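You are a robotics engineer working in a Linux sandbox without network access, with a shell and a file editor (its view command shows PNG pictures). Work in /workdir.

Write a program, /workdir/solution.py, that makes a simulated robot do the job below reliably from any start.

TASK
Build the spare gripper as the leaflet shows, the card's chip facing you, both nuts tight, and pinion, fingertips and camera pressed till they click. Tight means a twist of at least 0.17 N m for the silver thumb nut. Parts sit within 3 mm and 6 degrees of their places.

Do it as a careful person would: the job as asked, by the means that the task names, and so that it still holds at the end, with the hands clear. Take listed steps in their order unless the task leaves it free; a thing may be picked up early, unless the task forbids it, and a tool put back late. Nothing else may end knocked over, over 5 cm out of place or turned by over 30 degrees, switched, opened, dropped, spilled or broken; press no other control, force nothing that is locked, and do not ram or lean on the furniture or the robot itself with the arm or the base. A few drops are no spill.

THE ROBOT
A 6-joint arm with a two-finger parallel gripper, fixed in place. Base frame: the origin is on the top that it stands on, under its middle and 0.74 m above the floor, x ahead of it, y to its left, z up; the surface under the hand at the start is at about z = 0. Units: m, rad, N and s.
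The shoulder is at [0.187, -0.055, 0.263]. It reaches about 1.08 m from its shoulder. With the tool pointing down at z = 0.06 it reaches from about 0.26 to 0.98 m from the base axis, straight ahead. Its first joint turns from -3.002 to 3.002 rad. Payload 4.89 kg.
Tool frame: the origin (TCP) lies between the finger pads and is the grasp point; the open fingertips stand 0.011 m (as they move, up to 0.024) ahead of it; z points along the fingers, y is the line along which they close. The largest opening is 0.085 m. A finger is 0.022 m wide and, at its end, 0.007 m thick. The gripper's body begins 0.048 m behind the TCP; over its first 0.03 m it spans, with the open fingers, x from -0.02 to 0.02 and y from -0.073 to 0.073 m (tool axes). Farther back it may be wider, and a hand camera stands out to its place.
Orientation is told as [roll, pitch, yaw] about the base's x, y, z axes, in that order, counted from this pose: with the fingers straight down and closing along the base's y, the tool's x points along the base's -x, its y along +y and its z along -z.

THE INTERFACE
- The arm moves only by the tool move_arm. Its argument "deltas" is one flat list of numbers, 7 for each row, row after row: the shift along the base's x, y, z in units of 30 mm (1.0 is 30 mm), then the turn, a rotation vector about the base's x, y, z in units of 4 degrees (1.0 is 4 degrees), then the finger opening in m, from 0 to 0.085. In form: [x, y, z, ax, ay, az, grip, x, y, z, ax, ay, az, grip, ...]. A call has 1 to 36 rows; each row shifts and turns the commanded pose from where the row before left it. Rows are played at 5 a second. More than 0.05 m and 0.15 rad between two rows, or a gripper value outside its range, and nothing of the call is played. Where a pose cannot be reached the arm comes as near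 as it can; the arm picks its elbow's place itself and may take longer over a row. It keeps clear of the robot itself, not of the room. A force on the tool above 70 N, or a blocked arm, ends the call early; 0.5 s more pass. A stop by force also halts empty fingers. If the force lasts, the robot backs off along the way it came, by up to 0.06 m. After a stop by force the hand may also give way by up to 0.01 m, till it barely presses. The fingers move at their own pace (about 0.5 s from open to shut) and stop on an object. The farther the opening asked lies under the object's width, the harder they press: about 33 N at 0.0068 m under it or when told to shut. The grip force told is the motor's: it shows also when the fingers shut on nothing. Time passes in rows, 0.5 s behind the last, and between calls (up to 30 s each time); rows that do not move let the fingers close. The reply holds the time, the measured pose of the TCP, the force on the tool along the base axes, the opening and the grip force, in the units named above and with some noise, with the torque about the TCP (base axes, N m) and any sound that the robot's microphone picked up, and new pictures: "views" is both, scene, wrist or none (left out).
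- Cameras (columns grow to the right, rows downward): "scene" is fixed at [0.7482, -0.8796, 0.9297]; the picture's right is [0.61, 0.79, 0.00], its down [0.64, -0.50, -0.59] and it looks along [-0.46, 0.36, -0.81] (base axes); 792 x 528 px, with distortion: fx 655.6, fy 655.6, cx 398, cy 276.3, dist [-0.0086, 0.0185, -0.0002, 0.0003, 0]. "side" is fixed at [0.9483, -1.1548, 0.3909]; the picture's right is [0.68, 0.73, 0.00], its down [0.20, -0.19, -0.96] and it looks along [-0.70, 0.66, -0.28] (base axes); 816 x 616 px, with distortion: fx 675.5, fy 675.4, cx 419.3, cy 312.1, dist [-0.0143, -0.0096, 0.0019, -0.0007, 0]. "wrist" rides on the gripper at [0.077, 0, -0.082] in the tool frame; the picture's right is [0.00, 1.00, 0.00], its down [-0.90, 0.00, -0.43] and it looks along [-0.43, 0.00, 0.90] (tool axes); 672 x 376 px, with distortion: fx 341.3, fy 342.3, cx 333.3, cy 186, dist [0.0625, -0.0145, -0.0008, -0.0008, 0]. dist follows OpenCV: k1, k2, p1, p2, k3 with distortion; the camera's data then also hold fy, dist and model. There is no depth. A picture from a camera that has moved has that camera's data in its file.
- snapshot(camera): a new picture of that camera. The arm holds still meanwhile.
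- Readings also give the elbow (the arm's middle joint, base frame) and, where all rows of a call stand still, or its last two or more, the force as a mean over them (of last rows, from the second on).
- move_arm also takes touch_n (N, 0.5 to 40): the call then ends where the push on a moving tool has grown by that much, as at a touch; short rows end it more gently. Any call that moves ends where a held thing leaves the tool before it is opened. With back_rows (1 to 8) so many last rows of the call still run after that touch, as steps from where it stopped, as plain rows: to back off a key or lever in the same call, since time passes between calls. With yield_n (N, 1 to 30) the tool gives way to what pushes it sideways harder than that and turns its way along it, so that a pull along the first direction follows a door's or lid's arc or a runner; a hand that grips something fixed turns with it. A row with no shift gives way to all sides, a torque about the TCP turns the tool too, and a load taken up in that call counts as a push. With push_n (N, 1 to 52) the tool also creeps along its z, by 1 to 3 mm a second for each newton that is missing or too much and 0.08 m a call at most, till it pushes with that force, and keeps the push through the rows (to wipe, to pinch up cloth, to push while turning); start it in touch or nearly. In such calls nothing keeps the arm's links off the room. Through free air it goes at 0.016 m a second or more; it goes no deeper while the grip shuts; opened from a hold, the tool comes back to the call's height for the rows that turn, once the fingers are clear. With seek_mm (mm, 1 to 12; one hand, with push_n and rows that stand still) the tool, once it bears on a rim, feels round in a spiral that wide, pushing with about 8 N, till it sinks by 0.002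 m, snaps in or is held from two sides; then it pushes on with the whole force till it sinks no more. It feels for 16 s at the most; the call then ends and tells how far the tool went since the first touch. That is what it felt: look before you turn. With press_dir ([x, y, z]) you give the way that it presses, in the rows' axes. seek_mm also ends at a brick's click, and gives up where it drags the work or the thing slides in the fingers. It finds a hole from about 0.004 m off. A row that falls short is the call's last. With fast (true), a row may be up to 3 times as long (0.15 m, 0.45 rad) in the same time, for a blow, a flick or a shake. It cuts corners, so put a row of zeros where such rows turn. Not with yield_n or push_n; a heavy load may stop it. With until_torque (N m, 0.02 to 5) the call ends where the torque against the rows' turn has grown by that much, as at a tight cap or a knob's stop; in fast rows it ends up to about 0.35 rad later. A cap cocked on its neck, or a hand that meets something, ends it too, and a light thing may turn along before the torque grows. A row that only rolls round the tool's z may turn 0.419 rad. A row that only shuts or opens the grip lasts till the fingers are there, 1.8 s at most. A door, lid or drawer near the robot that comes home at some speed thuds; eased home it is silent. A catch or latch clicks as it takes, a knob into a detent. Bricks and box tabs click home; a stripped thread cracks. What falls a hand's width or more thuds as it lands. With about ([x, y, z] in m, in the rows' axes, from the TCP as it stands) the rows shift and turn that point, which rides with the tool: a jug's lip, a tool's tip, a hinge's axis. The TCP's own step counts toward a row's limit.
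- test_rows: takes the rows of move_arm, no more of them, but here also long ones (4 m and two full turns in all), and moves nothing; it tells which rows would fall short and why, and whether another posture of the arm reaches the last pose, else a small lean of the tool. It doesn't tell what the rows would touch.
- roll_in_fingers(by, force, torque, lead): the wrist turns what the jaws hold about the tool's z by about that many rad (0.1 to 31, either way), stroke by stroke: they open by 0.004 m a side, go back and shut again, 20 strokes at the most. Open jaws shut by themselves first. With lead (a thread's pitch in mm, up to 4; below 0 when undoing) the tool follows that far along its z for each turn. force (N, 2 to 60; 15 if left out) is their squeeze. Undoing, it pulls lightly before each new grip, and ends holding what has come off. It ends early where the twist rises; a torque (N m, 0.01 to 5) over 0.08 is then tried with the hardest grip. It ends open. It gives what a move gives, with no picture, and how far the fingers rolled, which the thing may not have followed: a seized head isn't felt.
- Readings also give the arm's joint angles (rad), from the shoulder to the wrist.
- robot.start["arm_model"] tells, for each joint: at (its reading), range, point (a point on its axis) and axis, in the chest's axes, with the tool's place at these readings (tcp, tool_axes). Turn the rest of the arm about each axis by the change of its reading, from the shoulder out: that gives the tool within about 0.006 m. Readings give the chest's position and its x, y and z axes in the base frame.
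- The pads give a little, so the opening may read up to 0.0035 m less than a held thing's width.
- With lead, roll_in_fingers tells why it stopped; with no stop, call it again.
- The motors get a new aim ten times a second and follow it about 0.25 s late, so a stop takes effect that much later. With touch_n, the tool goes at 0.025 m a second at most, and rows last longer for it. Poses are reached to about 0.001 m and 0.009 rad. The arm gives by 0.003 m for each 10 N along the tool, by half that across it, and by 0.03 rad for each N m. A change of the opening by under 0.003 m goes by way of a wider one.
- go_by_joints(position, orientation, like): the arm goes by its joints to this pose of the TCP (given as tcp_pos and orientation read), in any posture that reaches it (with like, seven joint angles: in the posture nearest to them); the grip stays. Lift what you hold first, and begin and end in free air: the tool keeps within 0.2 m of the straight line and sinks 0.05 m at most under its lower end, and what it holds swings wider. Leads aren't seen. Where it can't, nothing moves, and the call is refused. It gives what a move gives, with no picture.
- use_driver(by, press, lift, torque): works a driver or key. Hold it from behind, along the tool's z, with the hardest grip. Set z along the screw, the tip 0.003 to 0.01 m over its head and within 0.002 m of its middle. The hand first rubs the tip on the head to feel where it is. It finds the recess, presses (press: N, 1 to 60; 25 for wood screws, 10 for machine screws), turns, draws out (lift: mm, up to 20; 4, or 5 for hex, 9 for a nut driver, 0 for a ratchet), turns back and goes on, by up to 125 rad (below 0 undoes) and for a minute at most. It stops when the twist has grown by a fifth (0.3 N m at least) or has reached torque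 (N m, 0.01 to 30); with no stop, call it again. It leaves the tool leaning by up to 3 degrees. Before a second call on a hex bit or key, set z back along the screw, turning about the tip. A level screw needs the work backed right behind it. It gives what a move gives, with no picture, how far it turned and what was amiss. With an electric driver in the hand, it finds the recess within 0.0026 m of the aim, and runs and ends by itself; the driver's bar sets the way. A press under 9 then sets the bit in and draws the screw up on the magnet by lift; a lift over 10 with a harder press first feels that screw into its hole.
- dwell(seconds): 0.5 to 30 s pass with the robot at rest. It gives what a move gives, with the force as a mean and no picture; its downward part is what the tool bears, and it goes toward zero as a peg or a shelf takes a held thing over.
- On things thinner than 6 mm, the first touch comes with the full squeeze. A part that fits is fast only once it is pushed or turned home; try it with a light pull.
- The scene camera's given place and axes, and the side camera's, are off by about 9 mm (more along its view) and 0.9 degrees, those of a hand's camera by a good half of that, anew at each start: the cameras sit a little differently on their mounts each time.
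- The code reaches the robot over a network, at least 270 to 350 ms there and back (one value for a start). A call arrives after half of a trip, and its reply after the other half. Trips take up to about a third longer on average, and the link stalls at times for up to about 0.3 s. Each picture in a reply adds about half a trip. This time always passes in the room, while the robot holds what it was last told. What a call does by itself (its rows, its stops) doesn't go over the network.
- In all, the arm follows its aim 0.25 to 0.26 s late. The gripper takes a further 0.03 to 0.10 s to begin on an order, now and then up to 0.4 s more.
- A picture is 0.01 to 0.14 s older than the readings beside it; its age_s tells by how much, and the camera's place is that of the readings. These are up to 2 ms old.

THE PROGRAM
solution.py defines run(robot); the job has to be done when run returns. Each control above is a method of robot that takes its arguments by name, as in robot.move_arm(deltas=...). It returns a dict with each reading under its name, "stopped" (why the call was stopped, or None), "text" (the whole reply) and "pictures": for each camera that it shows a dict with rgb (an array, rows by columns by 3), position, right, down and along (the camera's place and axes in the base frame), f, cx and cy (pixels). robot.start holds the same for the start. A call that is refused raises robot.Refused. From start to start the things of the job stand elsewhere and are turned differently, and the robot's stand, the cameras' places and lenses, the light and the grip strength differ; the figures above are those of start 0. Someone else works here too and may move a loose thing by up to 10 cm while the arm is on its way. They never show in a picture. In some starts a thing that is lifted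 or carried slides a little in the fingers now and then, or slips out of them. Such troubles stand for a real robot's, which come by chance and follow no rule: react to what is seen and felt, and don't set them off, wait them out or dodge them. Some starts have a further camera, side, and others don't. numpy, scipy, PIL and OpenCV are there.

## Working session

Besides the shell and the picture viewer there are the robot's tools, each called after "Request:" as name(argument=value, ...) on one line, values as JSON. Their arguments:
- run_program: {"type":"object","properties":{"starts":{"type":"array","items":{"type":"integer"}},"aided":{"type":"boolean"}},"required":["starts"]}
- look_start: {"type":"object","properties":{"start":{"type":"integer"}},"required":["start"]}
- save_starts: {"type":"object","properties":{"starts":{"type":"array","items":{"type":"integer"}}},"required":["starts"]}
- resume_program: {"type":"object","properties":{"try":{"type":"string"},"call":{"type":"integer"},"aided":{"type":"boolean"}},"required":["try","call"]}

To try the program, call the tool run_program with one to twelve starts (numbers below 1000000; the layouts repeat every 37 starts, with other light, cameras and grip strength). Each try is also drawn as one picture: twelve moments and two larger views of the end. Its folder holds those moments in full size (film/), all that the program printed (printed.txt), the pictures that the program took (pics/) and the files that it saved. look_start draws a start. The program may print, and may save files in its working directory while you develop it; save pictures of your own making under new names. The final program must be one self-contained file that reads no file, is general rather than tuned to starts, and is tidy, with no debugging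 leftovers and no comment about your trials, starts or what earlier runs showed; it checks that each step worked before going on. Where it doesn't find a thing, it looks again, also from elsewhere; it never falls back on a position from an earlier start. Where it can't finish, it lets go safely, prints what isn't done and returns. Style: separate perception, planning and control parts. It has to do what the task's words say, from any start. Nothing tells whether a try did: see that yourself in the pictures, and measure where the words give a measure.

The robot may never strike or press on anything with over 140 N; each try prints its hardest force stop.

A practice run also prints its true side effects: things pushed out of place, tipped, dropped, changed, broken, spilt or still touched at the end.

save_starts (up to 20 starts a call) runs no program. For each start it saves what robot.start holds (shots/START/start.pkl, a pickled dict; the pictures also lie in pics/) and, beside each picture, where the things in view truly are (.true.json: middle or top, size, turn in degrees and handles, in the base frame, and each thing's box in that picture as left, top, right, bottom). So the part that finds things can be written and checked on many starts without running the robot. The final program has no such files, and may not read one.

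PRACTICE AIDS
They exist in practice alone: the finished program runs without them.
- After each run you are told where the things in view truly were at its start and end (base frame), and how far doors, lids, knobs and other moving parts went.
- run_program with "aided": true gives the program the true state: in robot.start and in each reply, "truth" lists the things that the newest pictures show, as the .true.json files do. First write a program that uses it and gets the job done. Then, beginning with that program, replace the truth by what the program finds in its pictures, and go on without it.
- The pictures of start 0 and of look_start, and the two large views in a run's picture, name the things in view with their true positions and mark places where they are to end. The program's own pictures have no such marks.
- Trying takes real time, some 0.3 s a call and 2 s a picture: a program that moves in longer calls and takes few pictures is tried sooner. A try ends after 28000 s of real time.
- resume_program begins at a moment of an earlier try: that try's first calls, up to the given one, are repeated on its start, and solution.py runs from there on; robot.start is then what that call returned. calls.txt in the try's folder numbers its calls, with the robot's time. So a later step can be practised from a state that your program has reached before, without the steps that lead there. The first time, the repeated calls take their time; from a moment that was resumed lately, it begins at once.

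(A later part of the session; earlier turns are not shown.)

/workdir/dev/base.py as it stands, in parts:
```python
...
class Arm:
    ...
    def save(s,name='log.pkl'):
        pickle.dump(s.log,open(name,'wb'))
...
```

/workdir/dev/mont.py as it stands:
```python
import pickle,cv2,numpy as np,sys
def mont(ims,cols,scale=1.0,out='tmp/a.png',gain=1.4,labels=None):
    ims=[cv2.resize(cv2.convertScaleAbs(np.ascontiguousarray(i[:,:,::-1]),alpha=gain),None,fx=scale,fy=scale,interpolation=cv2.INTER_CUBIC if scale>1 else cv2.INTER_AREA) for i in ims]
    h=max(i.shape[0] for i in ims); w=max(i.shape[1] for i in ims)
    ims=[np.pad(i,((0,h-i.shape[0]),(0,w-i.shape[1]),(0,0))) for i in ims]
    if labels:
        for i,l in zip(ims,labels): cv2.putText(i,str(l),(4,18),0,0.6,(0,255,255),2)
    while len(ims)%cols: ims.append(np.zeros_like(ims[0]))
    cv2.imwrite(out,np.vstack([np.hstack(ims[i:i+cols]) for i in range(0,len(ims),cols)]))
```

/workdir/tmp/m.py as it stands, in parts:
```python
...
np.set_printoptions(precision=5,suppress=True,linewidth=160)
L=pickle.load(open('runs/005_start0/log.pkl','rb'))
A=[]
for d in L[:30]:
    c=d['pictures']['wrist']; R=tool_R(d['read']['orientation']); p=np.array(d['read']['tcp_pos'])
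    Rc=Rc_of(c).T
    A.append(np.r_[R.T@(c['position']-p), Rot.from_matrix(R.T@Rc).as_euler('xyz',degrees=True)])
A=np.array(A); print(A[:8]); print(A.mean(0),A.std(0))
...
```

View /workdir/tmp/a.png

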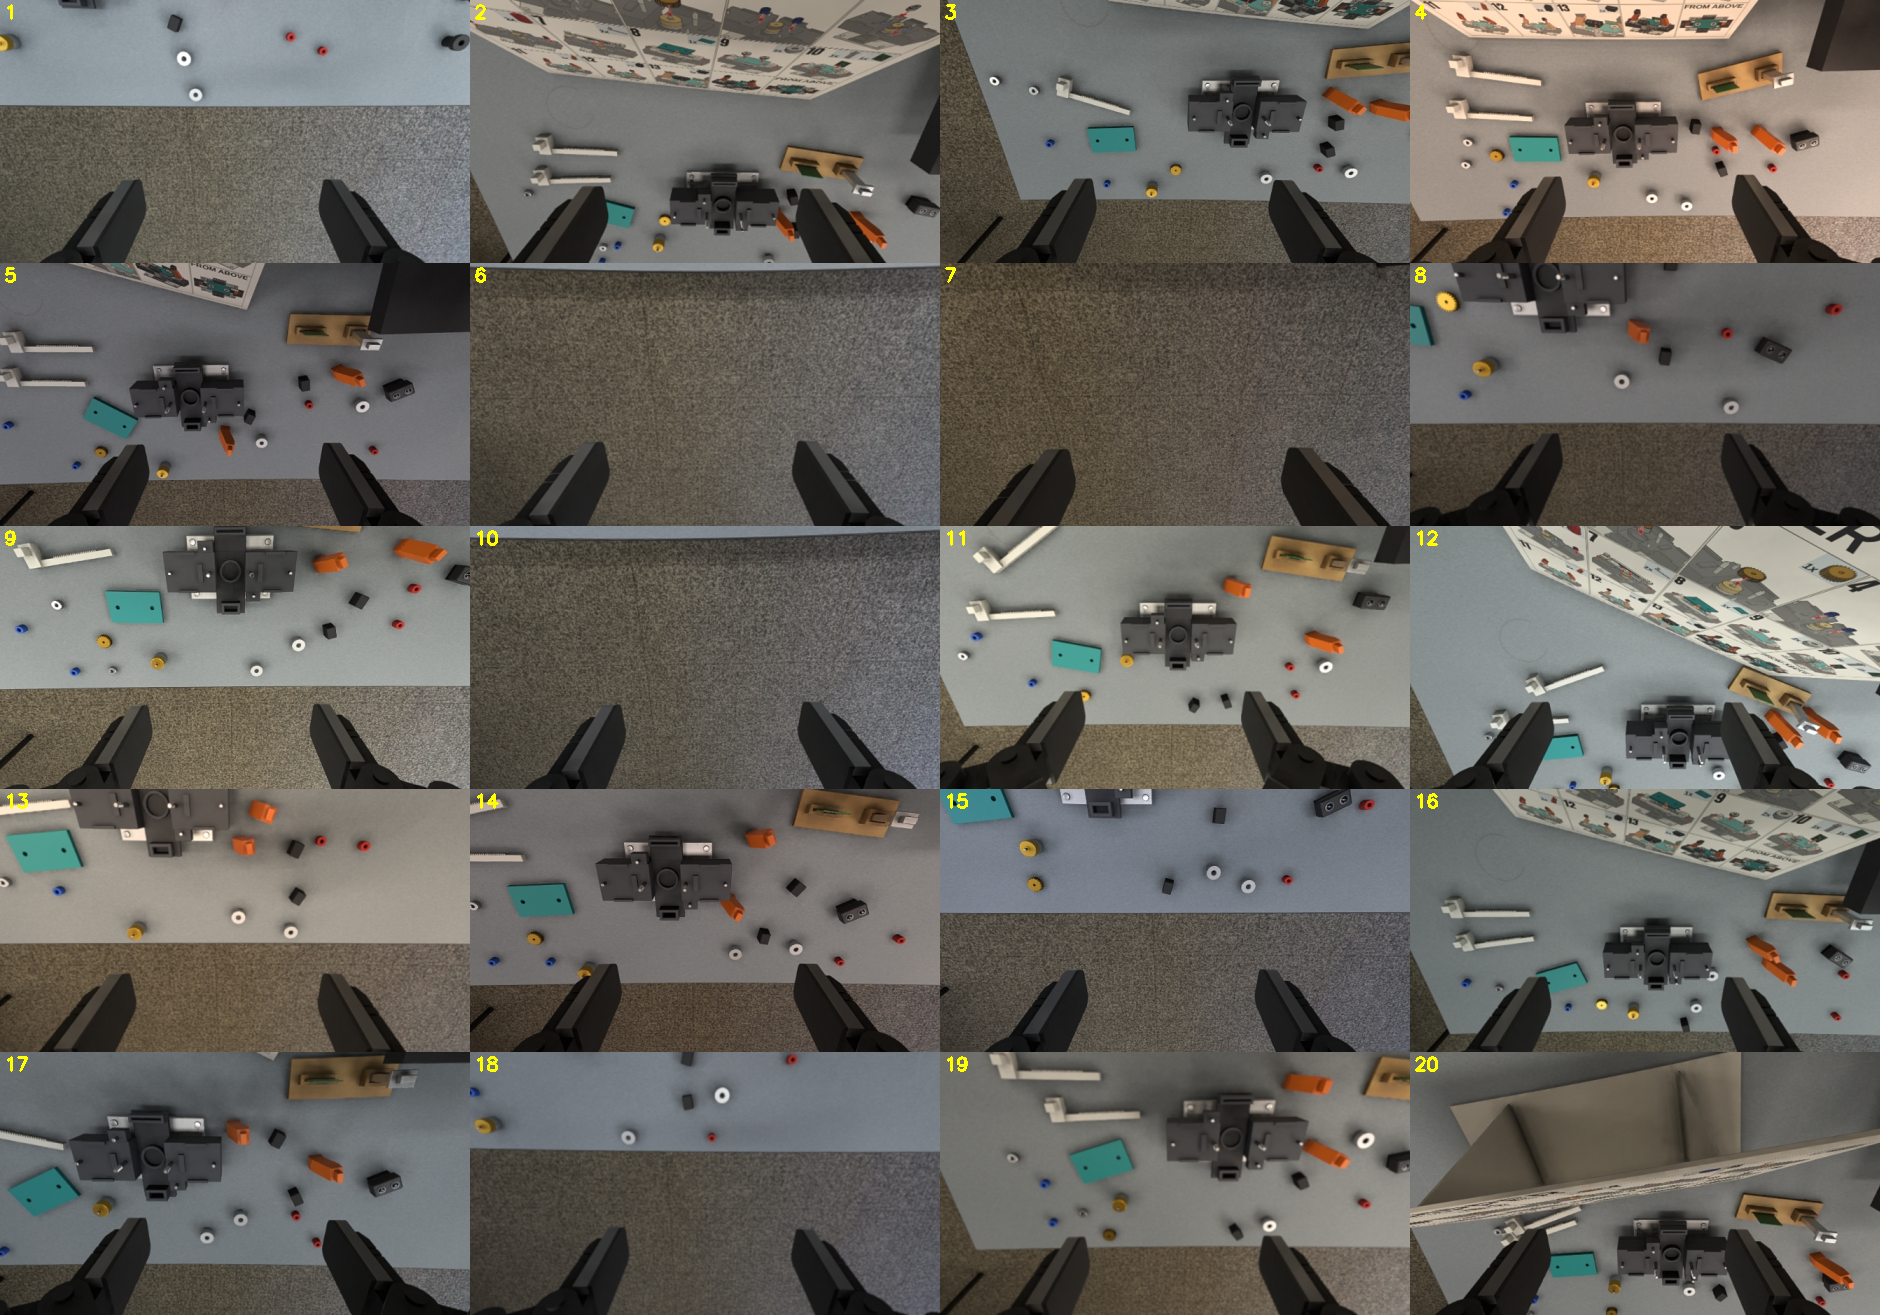

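```bash
cd /workdir; mkdir -p src; cat > src/10_geometry.py <<'E'
"""Builds the spare gripper as its leaflet shows.

The file has five parts: geometry, the shapes of the kit, perception, planning and control.
Lengths are in metres and angles in radians, except in the drawings of the shapes (millimetres).
A pose is a 4 x 4 matrix.
"""
import itertools
from dataclasses import dataclass, field

import cv2
import numpy as np
from scipy.optimize import least_squares
from scipy.spatial import ConvexHull
from scipy.spatial.transform import Rotation

# ======================================================================================
# Geometry
# ======================================================================================

MM = 1e-3
DEG = np.pi / 180


def pose(position=(0, 0, 0), turn=(0, 0, 0)):
    """The pose with this position and this rotation vector."""
    result = np.eye(4)
    result[:3, :3] = Rotation.from_rotvec(turn).as_matrix()
    result[:3, 3] = position
    return result


def upright(x, y, z=0.0, yaw=0.0):
    return pose((x, y, z), (0, 0, yaw))


def inverse(frame):
    result = np.eye(4)
    result[:3, :3] = frame[:3, :3].T
    result[:3, 3] = -frame[:3, :3].T @ frame[:3, 3]
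    return result


def apply(frame, points):
    return np.asarray(points, float) @ frame[:3, :3].T + frame[:3, 3]


def shifted(frame, shift):
    result = frame.copy()
    result[:3, 3] += shift
    return result


def raised(frame, height):
    return shifted(frame, (0, 0, height))


def turn_between(start, end):
    """The rotation vector, in the outer axes, that takes one pose's axes to another's."""
    return Rotation.from_matrix(end[:3, :3] @ start[:3, :3].T).as_rotvec()


def yaw_of(frame):
    return float(np.arctan2(-frame[0, 1], frame[1, 1]))


def tilt_of(frame):
    return float(np.arccos(min(1.0, abs(frame[2, 2]))))


def wrap(angle, period=2 * np.pi):
    return (angle + period / 2) % period - period / 2


def norm(vectors):
    return np.linalg.norm(vectors, axis=-1)


def unit(vectors):
    return vectors / np.maximum(norm(vectors)[..., None], 1e-12)


FINGERS_DOWN = pose(turn=(0, np.pi, 0))


def tool_pose(position, yaw=0.0, pitch=0.0):
    """Fingers down, closing along the base's y at yaw 0; pitch leans them about that line."""
    return upright(*position, yaw) @ pose(turn=(0, pitch, 0)) @ FINGERS_DOWN


E
cat > src/20_shape.py <<'E'
# ======================================================================================
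# Shapes: unions of convex solids, with the edges that a camera can see of them
# ======================================================================================

@dataclass
class Solid:
    corners: np.ndarray
    colour: str
    edges: list = field(default_factory=list)
    cylinder: tuple = None

    def planes(self):
        return np.unique(np.round(ConvexHull(self.corners).equations, 7), axis=0)


def loft(lower, upper, colour):
    """The solid between two polygons whose corners correspond."""
    lower, upper = np.array(lower, float) * MM, np.array(upper, float) * MM
    edges = []
    for i in range(len(lower)):
        edges += [(lower[i - 1], lower[i]), (upper[i - 1], upper[i]), (lower[i], upper[i])]
    return Solid(np.vstack([lower, upper]), colour, edges)


def rectangle(x, y, length, width, z):
    return [(x + a * length / 2, y + b * width / 2, z) for a, b in ((-1, -1), (1, -1), (1, 1), (-1, 1))]


def box(x, y, length, width, bottom, top, colour):
    return loft(rectangle(x, y, length, width, bottom), rectangle(x, y, length, width, top), colour)


def circle(x, y, diameter, z, sides=24):
    angles = np.arange(sides) * 2 * np.pi / sides
    return np.c_[x + diameter / 2 * np.cos(angles), y + diameter / 2 * np.sin(angles), np.full(sides, z)]


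def cylinder(x, y, diameter, bottom, top, colour):
    corners = np.vstack([circle(x, y, diameter, bottom, 12), circle(x, y, diameter, top, 12)])
    return Solid(corners * MM, colour, cylinder=tuple(np.array([x, y, diameter / 2, bottom, top]) * MM))


class Shape:
    """Solids, and outlines on their faces (the rims of holes), sampled for matching with pictures."""

    def __init__(self, solids, outlines=(), spacing=1.5, layout=None):
        self.solids = solids
        self.spacing = spacing * MM
        self.corners = np.vstack([solid.corners for solid in solids])
        self.low, self.high = self.corners.min(0), self.corners.max(0)
        self.middle = (self.low + self.high) / 2
        self._stack_planes()
        self._sample_edges([np.array(outline, float) * MM for outline in outlines], layout)

    def _stack_planes(self):
        planes = [solid.planes() for solid in self.solids]
        self.planes = np.zeros((len(planes), max(map(len, planes)), 4))
        self.planes[:, :, 3] = -1
        for i, rows in enumerate(planes):
            self.planes[i, :len(rows)] = rows

    def _sample_edges(self, outlines, layout):
        counts = iter(layout[0]) if layout else None
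        self.counts = []

        def steps(length, least=1):
            count = next(counts) if counts else max(least, int(length / self.spacing))
            self.counts.append(count)
            return (np.arange(count) + 0.5) / count

        points, tangents, drawn, flanks = [], [], [], []

        def add_line(start, end, is_drawn):
            along = steps(norm(end - start))[:, None]
            points.append(start + along * (end - start))
            tangents.append(np.tile(unit(end - start), (len(along), 1)))
            drawn.extend([is_drawn] * len(along))

        for solid in self.solids:
            for start, end in solid.edges:
                add_line(start, end, False)
            if solid.cylinder:
                x, y, radius, bottom, top = solid.cylinder
                for z in (bottom, top):
                    angles = steps(2 * np.pi * radius, 12) * 2 * np.pi
                    cos, sin = np.cos(angles), np.sin(angles)
                    points.append(np.c_[x + radius * cos, y + radius * sin, z + 0 * cos])
                    tangents.append(np.c_[-sin, cos, 0 * cos])
                    drawn.extend([True] * len(angles))
                heights = bottom + steps(top - bottom) * (top - bottom)
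                flanks += [(x, y, z, side * radius) for z in heights for side in (-1, 1)]
        for outline in outlines:
            for i in range(len(outline)):
                add_line(outline[i - 1], outline[i], True)
        points, tangents = np.vstack(points), np.vstack(tangents)
        keep = layout[1] if layout else np.array(drawn) | self._is_crease(points, tangents)
        self.layout = (self.counts, keep)
        self.edge_points, self.edge_tangents = points[keep], tangents[keep]
        self.flanks = np.array(flanks).reshape(-1, 4)

    def depth_inside(self, points):
        """For each point and each solid, how deep the point lies in it (below zero: outside)."""
        return -(np.einsum("sfk,nk->nsf", self.planes[:, :, :3], points) + self.planes[:, :, 3]).max(2)

    def _is_crease(self, points, tangents):
        """False where an edge is buried or runs flush between two solids."""
        first = unit(np.cross(tangents, (0.31, 0.52, 0.8)))
        second = np.cross(tangents, first)
        count = 0
        for angle in np.arange(36) * np.pi / 18:
            probe = points + 0.2 * MM * (np.cos(angle) * first + np.sin(angle) * second)
            count = count + (self.depth_inside(probe).max(1) > 0)
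        return (abs(count - 18) > 1) & (count < 35)

    def hides(self, points, eye, slack=0.15 * MM):
        """Which of the points the shape hides from the eye (all in the shape's frame)."""
        normals = self.planes[:, :, :3].reshape(-1, 3).astype(np.float32)
        size = (len(points),) + self.planes.shape[:2]
        height = (points.astype(np.float32) @ normals.T).reshape(size) + (self.planes[:, :, 3] + slack)
        rate = ((eye - points).astype(np.float32) @ normals.T).reshape(size)
        crossing = -height / np.where(abs(rate) < 1e-9, 1e-9, rate)
        enter = np.where(rate <= -1e-9, crossing, 0).max(2)
        leave = np.where(rate > -1e-9, crossing, 1).min(2)
        return (np.maximum(enter, 0) < np.minimum(leave, 1)).any(1)

    def edges(self, eye):
        """Points and tangents of all edges, with the cylinders' flanks as the eye sees them."""
        centres, radii = self.flanks[:, :3], self.flanks[:, 3:]
        toward = (eye - centres) * (1, 1, 0)
        reach = np.maximum(norm(toward)[:, None], abs(radii) + 1e-6)
        toward = toward / reach
        across = np.cross((0, 0, 1), toward)
        flanks = centres + radii ** 2 / reach * toward + radii * np.sqrt(1 - (radii / reach) ** 2) * across
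        upward = np.tile((0.0, 0.0, 1.0), (len(flanks), 1))
        return np.vstack([self.edge_points, flanks]), np.vstack([self.edge_tangents, upward])


E
cat > dev/view0.py <<'E'
# development version of the picture class and the edge fitter
MOUNT = np.eye(4)
MOUNT[:3,:3]=Rotation.from_euler('xyz',[-25.49,0,90],degrees=True).as_matrix(); MOUNT[:3,3]=(0.07685,0,-0.08105)
class Pic:
    def __init__(s,c,read=None):
        s.c=c; s.rgb=c['rgb']; s.h,s.w=s.rgb.shape[:2]
        s.img=cv2.GaussianBlur(np.sqrt(s.rgb.astype(np.float32)+4)*20,(0,0),0.6)
        s.img=cv2.GaussianBlur(s.rgb.astype(np.float32),(0,0),0.6)
        T=np.eye(4); T[:3,:3]=Rotation.from_matrix(np.array([c['right'],c['down'],c['along']]).T).as_matrix(); T[:3,3]=c['position']
        s.given=T
        if read is not None:
            s.tool=np.eye(4); s.tool[:3,:3]=Rotation.from_euler('xyz',read['orientation']).as_matrix()@FINGERS_DOWN[:3,:3]; s.tool[:3,3]=read['tcp_pos']
        s.cam=T
        s.k=np.array(c['dist'],float)
        s.mask=np.ones((s.h,s.w),np.uint8)
    def project_local(s,P):
        x=P[...,0]/P[...,2]; y=P[...,1]/P[...,2]; r=np.minimum(x*x+y*y,2.5); k1,k2,p1,p2,k3=s.k
        g=1+r*(k1+r*(k2+r*k3))
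        return np.stack([s.c['f']*(x*g+2*p1*x*y+p2*(r+2*x*x))+s.c['cx'], s.c['fy']*(y*g+p1*(r+2*y*y)+2*p2*x*y)+s.c['cy']],-1)
    def project(s,P): return s.project_local(apply(inverse(s.cam),P))
    def ray(s,uv):
        K=np.array([[s.c['f'],0,s.c['cx']],[0,s.c['fy'],s.c['cy']],[0,0,1]])
        n=cv2.undistortPoints(np.array(uv,float).reshape(-1,1,2),K,s.k).reshape(-1,2)
        return np.c_[n,np.ones(len(n))]@s.cam[:3,:3].T
    def on_plane(s,uv,z=0):
        d=s.ray(uv); p=s.cam[:3,3]; return p+d*((z-p[2])/d[:,2])[:,None]
    def sample(s,uv):
        uv=uv.astype(np.float32); sh=uv.shape[:-1]
        uv=uv.reshape(sh[0],-1,2)
        return cv2.remap(s.img,uv[...,0],uv[...,1],cv2.INTER_CUBIC,borderMode=cv2.BORDER_REPLICATE).reshape(sh+(3,))
def visible(pic,shape,T,others=()):
    eye=apply(inverse(T),pic.cam[:3,3])
    P,t=shape.edges(eye)
    W=apply(T,P); L=apply(inverse(pic.cam),W)
    uv=pic.project_local(L)
    ok=(L[:,2]>0.03)&(uv[:,0]>4)&(uv[:,0]<pic.w-5)&(uv[:,1]>4)&(uv[:,1]<pic.h-5)
    idx=np.nonzero(ok)[0]
    idx=idx[pic.mask[uv[idx,1].astype(int),uv[idx,0].astype(int)]>0]
    if len(idx): idx=idx[~shape.hides(P[idx],eye)]
    for s2,T2 in others:
        if len(idx): idx=idx[~s2.hides(apply(inverse(T2),W[idx]),apply(inverse(T2),pic.cam[:3,3]))]
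    d=pic.project(apply(T,P[idx]+t[idx]*1e-3))-uv[idx]
    good=norm(d)>0.25*1e-3*341/L[idx,2]
    idx=idx[good]; d=unit(d[good])
    return idx,uv[idx],np.c_[-d[:,1],d[:,0]]
def measure(pic,uv,n,R,floor=2.0):
    if len(uv)==0: return np.zeros(0),np.zeros(0)
    o=np.arange(-R-1,R+1.01,0.5); t=np.c_[n[:,1],-n[:,0]]
    pr=sum(pic.sample(uv[:,None]+o[None,:,None]*n[:,None]+k*t[:,None]) for k in(-1,0,1))/3
    g=norm(pr[:,2:]-pr[:,:-2])/np.sqrt(3); o=o[1:-1]
    pk=(g[:,1:-1]>=g[:,:-2])&(g[:,1:-1]>g[:,2:])&(g[:,1:-1]>floor)
    sc=pk*np.sqrt(g[:,1:-1])*np.exp(-0.5*(o[1:-1]/(0.6*R))**2)
    j=sc.argmax(1)+1; i=np.arange(len(j))
    a,b,c=g[i,j-1],g[i,j],g[i,j+1]
    off=o[j]+0.5*np.clip(0.5*(a-c)/np.minimum(a-2*b+c,-1e-6),-0.5,0.5)
    return off,np.where(sc.max(1)>0,b/(b+5),0)
def draw(pic,items,scale=3,crop=None,gain=1.5,gamma=1.0):
    im=pic.rgb if gamma==1 else (255*(pic.rgb/255.)**gamma).astype(np.uint8)
    im=cv2.resize(cv2.convertScaleAbs(im,alpha=gain),None,fx=scale,fy=scale,interpolation=cv2.INTER_CUBIC)
    al=[]
    for sh,T in items:
        idx,uv,n=visible(pic,sh,T); al.append(uv)
        for p in uv: cv2.circle(im,tuple(((p+0.5)*scale*4-2).astype(int)),4,(255,0,255),-1,cv2.LINE_AA,2)
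    if crop:
        al=np.vstack(al)
        if len(al)==0: return im[:10,:10]
        lo=np.maximum((al.min(0)-crop)*scale,0).astype(int); hi=((al.max(0)+crop)*scale).astype(int); im=im[lo[1]:hi[1],lo[0]:hi[0]]
    return im
def load(path,key='read'):
    import pickle
    out=[]
    for d in pickle.load(open(path,'rb')):
        if 'wrist' not in d['pictures']: out.append(None); continue
        p=Pic(d['pictures']['wrist'],d.get('read')); p.tag=d['tag']
        m=p.mask; cv2.fillPoly(m,[np.array([[60,376],[160,258],[205,258],[212,300],[175,376]]),np.array([[612,376],[510,258],[460,258],[452,300],[490,376]])],0)
        out.append(p)
    return out
def tri(pics,uvs):
    A=np.zeros((3,3));b=np.zeros(3)
    for c,uv in zip(pics,uvs):
        d=unit(c.ray([uv])[0]); M=np.eye(3)-np.outer(d,d); A+=M; b+=M@c.cam[:3,3]
    return np.linalg.solve(A,b)
E
cat > dev/env.py <<'E'
import sys,pickle; sys.path.insert(0,'/workdir/dev')
for f in ['src/10_geometry.py','src/20_shape.py','dev/view0.py']: exec(open('/workdir/'+f).read())
from mont import mont
np.set_printoptions(precision=4,suppress=True,linewidth=170)
E
cat > tmp/cal.py <<'E'
exec(open('dev/env.py').read())
P=load('runs/005_start0/log.pkl')
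cover=Shape([box(0,0,92,56,0,8,'teal')],[circle(28,0,6.6,8),circle(-28,0,6.6,8)])
def sl(d,h,c,hole): return Shape([cylinder(0,0,d,0,h,c)],[circle(0,0,hole,h)],1.0)
items=[[cover,[0.326,-0.708,76*DEG]],[sl(14,12,'b',7),[0.398,-0.806,0]],[sl(14,12,'b',7),[0.327,-0.914,0]],[sl(14,14,'r',6),[0.342,-0.256,0]],[Shape([box(0,0,16,22,0,24,'k')]),[0.405,-0.306,91*DEG]]]
pics=[p for p in P[:39]]
for mode in ['cam','tool']:
  x=np.r_[np.zeros(7),np.concatenate([i[1] for i in items])]
  base=[p.given if mode=='cam' else p.tool@MOUNT for p in pics]
  for R in [14,12,10,8,6,4,3,2,2,2]:
    E=pose(x[:3],x[3:6]); obs=[]
    for p,B in zip(pics,base):
        p.cam=B@E
        for k,(sh,_) in enumerate(items):
            T=upright(*x[7+3*k:9+3*k],x[6],x[9+3*k])
            if norm(T[:3,3]-p.cam[:3,3])>0.3: continue
            idx,uv,n=visible(p,sh,T)
            if len(idx)<20: continue
            off,w=measure(p,uv,n,R,6)
            obs.append((p,B,k,sh.edges(apply(inverse(T),p.cam[:3,3]))[0][idx],uv+off[:,None]*n,n,w))
    def res(x):
        E=pose(x[:3],x[3:6])
        return np.concatenate([w*((p.project_local(apply(inverse(B@E)@upright(*x[7+3*k:9+3*k],x[6],x[9+3*k]),Q))-q)*n).sum(1) for p,B,k,Q,q,n,w in obs]+[1e-2*(x[[12,15,18]])])
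    r=least_squares(res,x,loss='cauchy',f_scale=R/5,x_scale=0.001,max_nfev=8); x=r.x
  print(mode,R,np.median(abs(r.fun)),np.percentile(abs(r.fun),75),x[:7]*1000,x[7:])
  if mode=='cam': np.save('tmp/he0.npy',x[:7])
E
time python3 tmp/cal.py
```

```text
cam 2 0.24355936737038425 0.5521729909524189 [ 1.6155 -1.2461  4.9127  9.0338 -6.9732  4.4997 -0.2875] [ 0.3267 -0.708   1.3259  0.3981 -0.806   0.2234  0.3266 -0.914  -0.4058  0.3427 -0.256   2.4557  0.4052 -0.3061  1.596 ]
tool 2 0.24064311983977713 0.5421463903293071 [ 1.6906 -1.2255  4.8949  8.9841 -7.623   4.369  -0.2173] [ 0.3265 -0.7079  1.3266  0.3979 -0.8059 -0.4889  0.3266 -0.9138  0.4849  0.3425 -0.256   2.2739  0.4051 -0.306   1.5955]
real	0m15.095s
user	0m21.116s
sys	0m1.659s
```

```bash
cd /workdir; cat > tmp/t.py <<'E'
exec(open('dev/env.py').read())
x=np.load('tmp/he0.npy'); E=pose(x[:3],x[3:6])
P=load('runs/004_start0/log.pkl')
for p in P: p.cam=p.given@E
V=[P[16],P[18],P[20],P[22]]; O=np.array([[0,0],[0,526],[941,526],[941,1052]])
def t(name,uv,I=(0,1,2,3)):
    uv=(np.array(uv)-O[list(I)]+0.5)/1.4-0.5; X=tri([V[i] for i in I],uv); print(name,X*1000,[np.round(norm(V[i].project(X)-u),1) for i,u in zip(I,uv)])
t('pin',[(525,358),(414,882),(1346,783),(1352,1264)])
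t('c1',[(549,279),(490,884),(1331,839),(1331,1342)])
t('c2',[(542,400),(346,884),(1318,692),(1331,1190)])
t('stud',[(358,402),(394,755),(1536,813),(1536,1252)])
t('ring',[(307,319),(408,617),(1584,749),(1580,1269)])
t('stud2',[(166,403),(1754,812),(1751,1250)],(0,2,3))
t('sock',[(276,195),(581,618),(1571,884),(1589,1414)])
t('slot',[(238,614),(1613,595),(1583,1125)],(1,2,3))
t('rp',[(302,747),(1511,684),(1504,1165)],(1,2,3))
t('rp2',[(158,284),(1699,863),(1719,1356)],(0,2,3))
t('bolt',[(453,201),(513,750),(1426,1362)],(0,1,3))
t('platec',[(475,178),(531,767),(1407,1380)],(0,1,3))
t('floorc',[(356,149),(597,681),(1512,1432)],(0,1,3))
E
python3 tmp/t.py
```

```text
pin [ 270.7376 -577.2827   71.3003] [np.float64(0.4), np.float64(0.9), np.float64(0.7), np.float64(0.7)]
c1 [ 298.1287 -585.8776   61.5371] [np.float64(0.3), np.float64(1.2), np.float64(0.8), np.float64(0.5)]
c2 [ 242.8809 -585.8497   61.2387] [np.float64(1.0), np.float64(0.3), np.float64(0.8), np.float64(0.8)]
stud [ 270.349  -520.2996   92.7521] [np.float64(2.3), np.float64(0.9), np.float64(1.3), np.float64(0.9)]
ring [ 270.4511 -489.7849   42.5896] [np.float64(0.4), np.float64(0.5), np.float64(0.6), np.float64(0.5)]
stud2 [ 270.5328 -459.6331   92.3396] [np.float64(2.9), np.float64(1.0), np.float64(2.2)]
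sock [ 326.5278 -489.8902   50.9651] [np.float64(0.4), np.float64(1.2), np.float64(0.4), np.float64(0.3)]
slot [ 215.7053 -489.5478   45.8092] [np.float64(1.7), np.float64(1.9), np.float64(0.5)]
rp [ 238.2484 -525.4415   71.8238] [np.float64(0.2), np.float64(0.5), np.float64(0.6)]
rp2 [ 302.5291 -454.7816   71.0705] [np.float64(0.5), np.float64(0.7), np.float64(0.8)]
bolt [ 310.5435 -550.2686   10.0937] [np.float64(0.2), np.float64(0.2), np.float64(0.1)]
platec [ 319.598  -559.8283    6.6325] [np.float64(0.7), np.float64(0.4), np.float64(1.0)]
floorc [ 338.4977 -514.8007   31.6815] [np.float64(0.9), np.float64(2.1), np.float64(1.2)]
```

```bash
cd /workdir; cat > dev/fitdims.py <<'E'
def fit_dims(make,dims,insts,pics,free=None,he=None,rs=(6,4,3,2,2,1.5),fit_he=False,maxd=0.3,others=(),floor=2.0,fixpose=False,z=0.0):
    """insts: list of [x,y,yaw]; returns dims, insts"""
    keys=[k for k in dims if free is None or k in free]
    x=np.r_[[dims[k] for k in keys],np.array(insts).ravel()*1000,he[:6]*1000]
    x0=x.copy(); nk=len(keys)
    def un(x): return dict(dims,**dict(zip(keys,x[:nk]))),[upright(a/1000,b/1000,z,c/1000) for a,b,c in x[nk:-6].reshape(-1,3)],pose(x[-6:-3]/1000,x[-3:]/1000)
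    for R in rs:
        d,Ts,E=un(x); sh=make(d); obs=[]
        for p in pics:
            p.cam=p.given@E
            for k,T in enumerate(Ts):
                if norm(T[:3,3]-p.cam[:3,3])>maxd: continue
                idx,uv,n=visible(p,sh,T,others)
                if len(idx)<15: continue
                off,w=measure(p,uv,n,R,floor)
                obs.append((p,k,idx,uv+off[:,None]*n,n,w))
        cache={}
        def res(x):
            d,Ts,E=un(x); key=tuple(x[:nk])
            if key not in cache: cache[key]=make(d,layout=sh.layout)
            s=cache[key]; out=[]
            for p,k,idx,q,n,w in obs:
                M=inverse(p.given@E)@Ts[k]
                out.append(w*((p.project_local(apply(M,s.edges(inverse(M)[:3,3])[0][idx]))-q)*n).sum(1))
            return np.concatenate(out)
        r=res(x); J=np.zeros((len(r),len(x)))
        for j in range(len(x)):
            if j>=len(x)-6 and not fit_he: continue
            y=x.copy(); y[j]+=0.02; J[:,j]=(res(y)-r)/0.02
        dx=np.zeros(len(x)); lam=np.r_[np.full(nk,0.3),np.full(len(x)-nk,1e-4)]
        for it in range(8):
            e=r+J@dx; W=1/(1+(e/(R/6))**2)
            dx=-np.linalg.solve(J.T@(J*W[:,None])+np.diag(lam),J.T@(W*r))
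        x=x+dx
    info=np.sqrt(np.diag(np.linalg.inv(J.T@(J*W[:,None])+np.diag(lam)*1e-3)))*0.3
    d,Ts,E=un(x)
    print('median',np.median(abs(e[r!=0])),'n',len(r),' '.join(f'{k}={d[k]:.2f}'+('?' if s>0.15 else '') for k,s in zip(keys,info)))
    print(x[nk:-6].reshape(-1,3), x[-6:])
    return d,Ts,x[-6:]/1000
E
echo "exec(open('/workdir/dev/fitdims.py').read())" >> dev/env.py
cat > tmp/h.py <<'E'
exec(open('dev/env.py').read())
he=np.load('tmp/he0.npy')
P=load('runs/005_start0/log.pkl'); Q=load('runs/004_start0/log.pkl')
D=dict(px=100,py=140,pz=6.3,bx=40,by=60,bd=9,bz=10,f0=-62,f1=68,fy=50,fz0=24,fz=31.6,kx=56,ky0=20,ky1=96,kz0=31,dz=61.5,
 ex1=42,ey0=25,ey1=45,ez0=48,ro=33,ri=27,rz=42.5,sx=56,sw=18,sl=32,siw=9,sil=21,sz=51,cx=-55,cw=11,cl=48,ciw=3.5,cil=38,cz=46,
 sty=30,std=6,stz=92,piy=87,pd=5,piz=71,rpx=32,rpy=35.3,rby=42,rbw=6,rbl=24,rbz=64.5,rlx=26.5,rlw=3,rly0=50,rly1=78,rlz=64.5)
def make(d,layout=None):
    g=type('d',(),d); S=[box(0,0,g.px,g.py,0,g.pz,'s'),box((g.f0+g.f1)/2,0,g.f1-g.f0,g.fy,g.fz0,g.fz,'k'),cylinder(0,0,g.ro,g.fz,g.rz,'k'),
      box(g.sx,0,g.sw,g.sl,g.fz,g.sz,'k'),box(g.cx,0,g.cw,g.cl,g.fz,g.cz,'k')]
    for s in(-1,1):
        S+=[box(0,s*(g.ky0+g.ky1)/2,g.kx,g.ky1-g.ky0,g.kz0,g.dz,'k'),box(s*(g.ex1+20)/2,s*(g.ey0+g.ey1)/2,g.ex1-20,g.ey1-g.ey0,g.ez0,g.dz,'k'),
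          cylinder(0,s*g.sty,g.std,g.dz,g.stz,'s'),cylinder(0,s*g.piy,g.pd,g.dz,g.piz,'s'),cylinder(s*g.rpx,s*g.rpy,g.pd,g.dz,g.piz,'s'),
          box(0,s*g.rby,g.rbl,g.rbw,g.dz,g.rbz,'k')]
        for t in(-1,1): S+=[cylinder(t*g.bx,s*g.by,g.bd,g.pz,g.bz,'s'),box(t*g.rlx,s*(g.rly0+g.rly1)/2,g.rlw,g.rly1-g.rly0,g.dz,g.rlz,'k')]
    return Shape(S,[circle(0,0,g.ri,g.rz),rectangle(g.sx,0,g.siw,g.sil,g.sz),rectangle(g.cx,0,g.ciw,g.cil,g.cz)],2.0,layout)
pics=P[:11]+Q[16:]+[P[i] for i in (14,29,30,32,35)]
if __name__=='__main__':
  d,Ts,he=fit_dims(make,D,[[0.2705,-0.49,0]],pics,he=he,fit_he=True,rs=(6,5,4,3,2,2,1.5))
  np.save('tmp/he1.npy',he); pickle.dump((d,Ts),open('tmp/house.pkl','wb'))
  sh=make(d)
  mont([draw(p,[(sh,Ts[0])],2.6,10,1.3,0.7) for p in (P[5],P[9])],1,gain=1)
E
time python3 tmp/h.py
```

```text
median 0.2665376977688355 n 25332 px=97.13 py=138.43 pz=7.26 bx=40.27 by=59.92 bd=9.27 bz=11.86 f0=-62.04 f1=68.02 fy=47.82 fz0=26.58 fz=33.24 kx=55.55 ky0=22.28 ky1=95.82 kz0=26.11 dz=61.50 ex1=41.82 ey0=24.24 ey1=45.83 ez0=46.25 ro=33.01 ri=26.13 rz=43.28 sx=56.26 sw=18.41 sl=30.54 siw=9.52 sil=20.75 sz=51.48 cx=-54.04 cw=10.02 cl=44.92 ciw=2.48 cil=36.94 cz=48.45 sty=30.05 std=5.52 stz=92.75 piy=87.05 pd=4.58 piz=72.01 rpx=32.05 rpy=35.03 rby=44.02 rbw=7.20 rbl=24.72 rbz=65.27 rlx=25.94 rlw=3.84 rly0=50.31 rly1=77.79 rlz=65.37
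[[ 270.2424 -490.0783    0.1834]] [ 1.5028 -1.373   4.9925  8.6158 -6.2086  4.3151]
real	0m21.073s
user	0m24.851s
sys	0m2.775s
```

View /workdir/tmp/a.png

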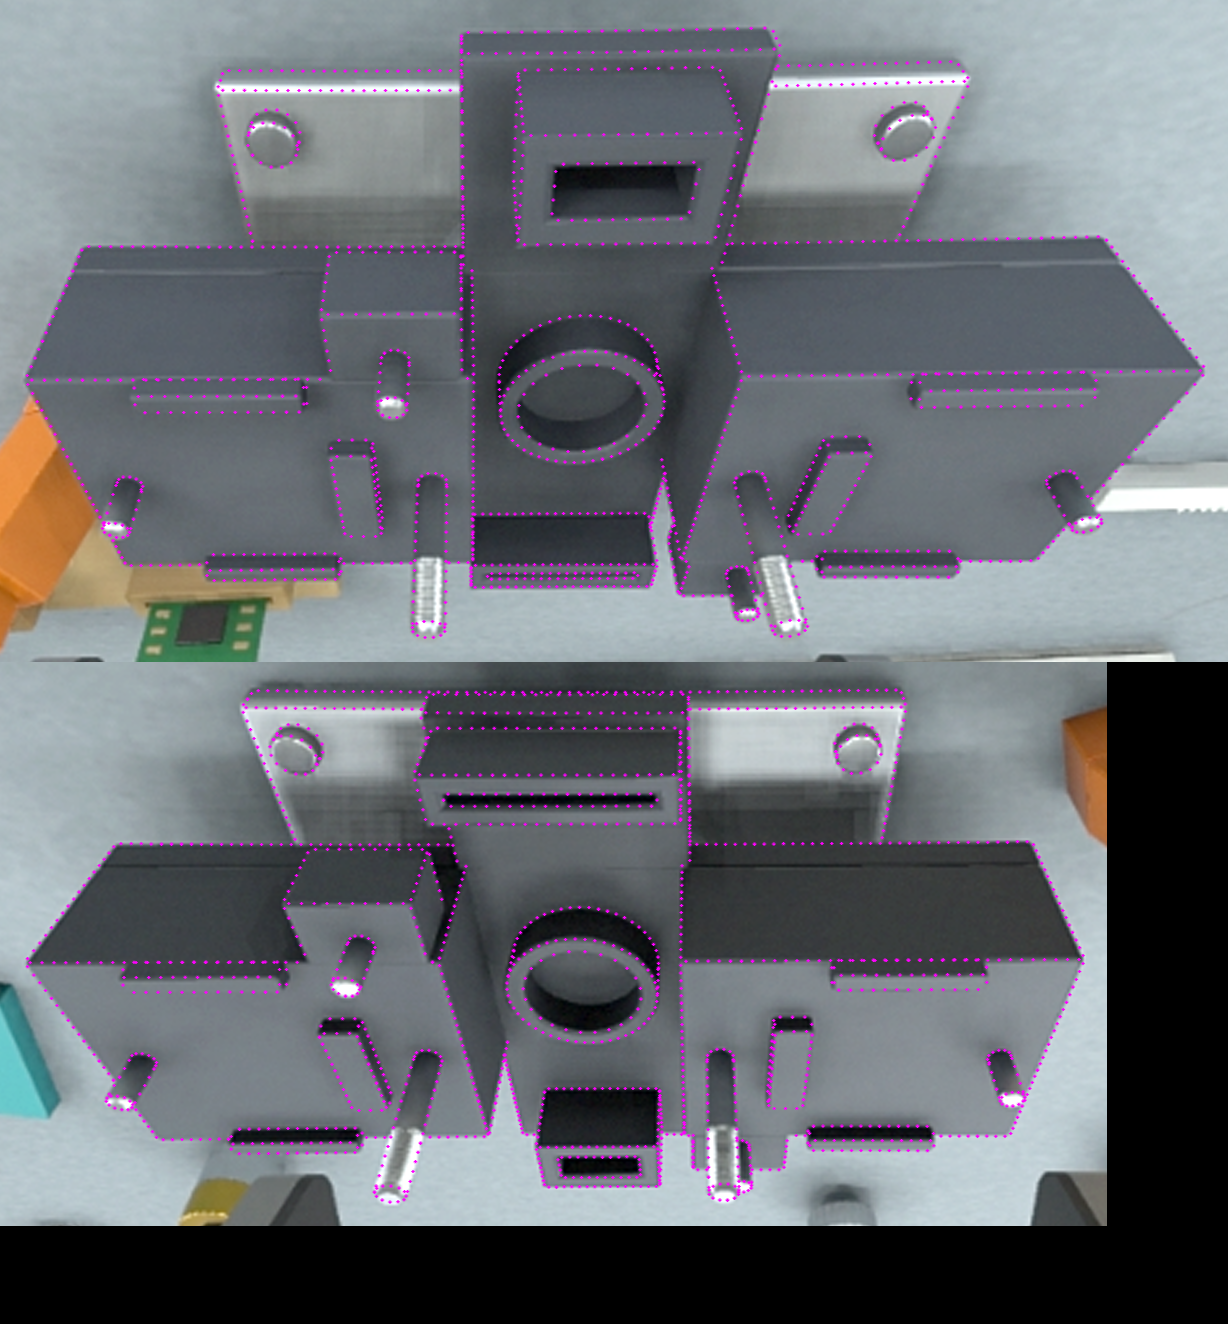

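```bash
cd /workdir; cat > tmp/h2.py <<'E'
__name__='x'
exec(open('tmp/h.py').read())
d,Ts=pickle.load(open('tmp/house.pkl','rb')); sh=make(d); T=Ts[0]; he=np.load('tmp/he1.npy'); E=pose(he[:3],he[3:])
A=[];B=[]
for p in P[:11]:
    x=np.zeros(3)
    for R in (3,2,1.5):
        p.cam=shifted(p.given@E,x); idx,uv,n=visible(p,sh,T); off,w=measure(p,uv,n,R); q=uv+off[:,None]*n
        W=apply(T,sh.edges(apply(inverse(T),p.cam[:3,3]))[0][idx])
        r=least_squares(lambda x:w*((p.project_local(apply(inverse(shifted(p.given@E,x)),W))-q)*n).sum(1),x,loss='cauchy',f_scale=0.3,x_scale=1e-3); x=r.x
    c=apply(p.tool@MOUNT@inverse(p.given),T[:3,3]+[0,0,0.06])-(T[:3,3]+[0,0,0.06])
    print(x*1000,(x-c)*1000,np.median(abs(r.fun))); A.append(x); B.append(x-c)
print(np.std(A,0)*1000,np.std(B,0)*1000)
E
python3 tmp/h2.py
```

```text
[0.0621 0.0279 0.188 ] [-0.0434 -0.0549  0.0909] 0.16108560420100718
[-0.2271 -0.1419 -0.3765] [ 0.2185 -0.1113 -0.0254] 0.16934863690488033
[-0.0387  0.1304 -0.2999] [ 0.2001  0.0826 -0.0415] 0.20222453637377902
[-0.0323 -0.0973 -0.1066] [ 0.103  -0.0297  0.1955] 0.17897017234767001
[ 0.2089  0.0251 -0.1073] [ 0.2376  0.1194 -0.1448] 0.177304596786012
[ 0.0253 -0.282  -0.0733] [ 0.6763 -0.0163  0.1282] 0.18294213234624915
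[ 0.0957 -0.018  -0.0596] [ 0.0023  0.0423 -0.047 ] 0.2044433663530736
[-0.2801  0.0778 -0.3611] [ 0.2255 -0.1317 -0.1115] 0.21910699738304482
[-0.0829 -0.0422  0.0414] [ 0.2819 -0.252   0.1683] 0.2148009622739938
[-0.2376  0.0969  0.1938] [-0.0446  0.0473  0.1179] 0.153927794184875
[0.0167 0.1372 0.0028] [ 0.1581 -0.0399  0.1465] 0.17551841072994934
[0.1451 0.1218 0.1871] [0.1912 0.1015 0.1144]
```

```bash
cd /workdir; cat > tmp/p.py <<'E'
exec(open('dev/env.py').read())
he=np.load('tmp/he1.npy')
P=load('runs/005_start0/log.pkl')[:39]; Q=load('runs/004_start0/log.pkl')[16:]
pics=P+Q
E=pose(he[:3],he[3:])
for p in pics: p.cam=p.given@E
def G(f):
    def make(d,layout=None):
        S,O=f(type('d',(),d)); return Shape(S,O,1.0,layout)
    return make
def best_views(sh,T,k=3):
    sc=[len(visible(p,sh,T)[0])/norm(p.cam[:3,3]-T[:3,3]) for p in pics]
    return [pics[i] for i in np.argsort(sc)[::-1][:k]]
out=[]
def go(name,f,D,insts,k=2,rs=(6,4,3,2,2,1.5),scale=4,z=0.0,**kw):
    print(name); make=G(f)
    d,Ts,_=fit_dims(make,D,insts,pics,he=he,rs=rs,maxd=0.24,z=z,**kw); sh=make(d)
    for p in best_views(sh,Ts[0],k): out.append(draw(p,[(sh,Ts[0])],scale,8,1.2,0.7))
    return d,Ts
E
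cat > tmp/p1.py <<'E'
exec(open('tmp/p.py').read())
print(P[24].on_plane([[(1280-941)/1.4,(1255-1052)/1.4]],0.014),P[29].on_plane([[(1702-941)/1.4,171/1.4],[(1742-941)/1.4,206/1.4]],0.028),P[30].on_plane([[603/1.4,(1003-526)/1.4]],0.014))
go('motor',lambda g:([cylinder(0,0,g.d,0,g.m,'s'),cylinder(0,0,g.d,g.m,g.h,'b'),cylinder(0,0,g.bd,g.h,g.bh,'b'),cylinder(0,0,g.sd,g.bh,g.sh,'s')],[]),dict(d=25,m=14,h=27,bd=8,bh=29,sd=4,sh=37),[[0.4,-0.624,0]])
sl=lambda g:([cylinder(0,0,g.d,0,g.h,'s')],[circle(0,0,g.i,g.h)])
go('pinion',sl,dict(d=23,h=9,i=4.4),[[0.457,-0.709,0]])
go('roller',sl,dict(d=16,h=9,i=6),[[0.398,-0.729,0],[0.213,-0.923,0]])
go('spacer',sl,dict(d=14,h=12,i=7),[[0.398,-0.806,0],[0.327,-0.914,0]])
go('stop',sl,dict(d=14,h=14,i=6),[[0.3425,-0.256,0]])
go('tip',lambda g:([box(0,0,g.a,g.b,0,g.h,'k')],[]),dict(a=16,b=22,h=24),[[0.405,-0.306,91*DEG]])
mont(out,4,gain=1)
out.clear()
go('cover',lambda g:([box(0,0,g.a,g.b,0,g.h,'k')],[circle(g.x,0,g.i,g.h),circle(-g.x,0,g.i,g.h)]),dict(a=92,b=56,h=8,x=30,i=6.6),[[0.3265,-0.708,76*DEG]],k=0)
go('rack',lambda g:([box((g.x0+g.x1)/2,(g.y0+g.y1)/2,g.x1-g.x0,g.y1-g.y0,0,g.h,'k'),box((g.x1+g.x2)/2,(g.y0+g.y2)/2,g.x2-g.x1,g.y2-g.y0,0,g.bh,'k'),box(g.px,g.py,g.pa,g.pb,g.bh,g.ph,'k')],[]),
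 dict(x0=-67,x1=-47,x2=67,y0=-17.5,y1=17.5,y2=-8,h=17,bh=10,px=-57,py=5,pa=12,pb=12,ph=31),[[0.244,-0.773,92*DEG],[0.184,-0.716,92*DEG]],scale=3,rs=(8,6,4,3,2,2,1.5),k=0) if 0 else None
E
time python3 tmp/p1.py
```

```text
[[ 0.4483 -0.2467  0.014 ]] [[ 0.1913 -0.2201  0.028 ]
 [ 0.2038 -0.2035  0.028 ]] [[ 0.4333 -0.4125  0.014 ]]
motor
median 0.2675144630845102 n 1722 d=24.64 m=15.54 h=27.47 bd=7.97 bh=27.74 sd=3.74 sh=36.13
[[ 400.755  -623.6686    3.3329]] [ 1.5028 -1.373   4.9925  8.6158 -6.2086  4.3151]
pinion
median 0.20810500647453187 n 1036 d=21.36 h=8.90 i=4.35
[[ 456.8202 -708.9063   -1.0673]] [ 1.5028 -1.373   4.9925  8.6158 -6.2086  4.3151]
roller
median 0.3332654057515194 n 1136 d=15.62 h=8.26 i=6.07
[[ 398.5496 -728.9592    0.4546]
 [ 213.0011 -923.177     0.0175]] [ 1.5028 -1.373   4.9925  8.6158 -6.2086  4.3151]
spacer
median 0.24425700470297462 n 893 d=13.71 h=11.40 i=6.75
[[ 398.13   -806.1316   -0.7439]
 [ 326.6787 -914.2296   -0.191 ]] [ 1.5028 -1.373   4.9925  8.6158 -6.2086  4.3151]
stop
median 0.23476550670880159 n 567 d=13.86 h=13.21 i=5.74
[[ 342.6627 -256.1148    0.1584]] [ 1.5028 -1.373   4.9925  8.6158 -6.2086  4.3151]
tip
median 0.32258684496763856 n 835 a=15.69 b=21.91 h=23.15
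[[ 405.3369 -306.0382 1587.0447]] [ 1.5028 -1.373   4.9925  8.6158 -6.2086  4.3151]
cover
median 0.16022793376110336 n 3745 a=91.72 b=55.66 h=7.69 x=29.94 i=7.17
[[ 326.7629 -708.0472 1325.1315]] [ 1.5028 -1.373   4.9925  8.6158 -6.2086  4.3151]
real	0m5.121s
user	0m3.441s
sys	0m1.975s
```

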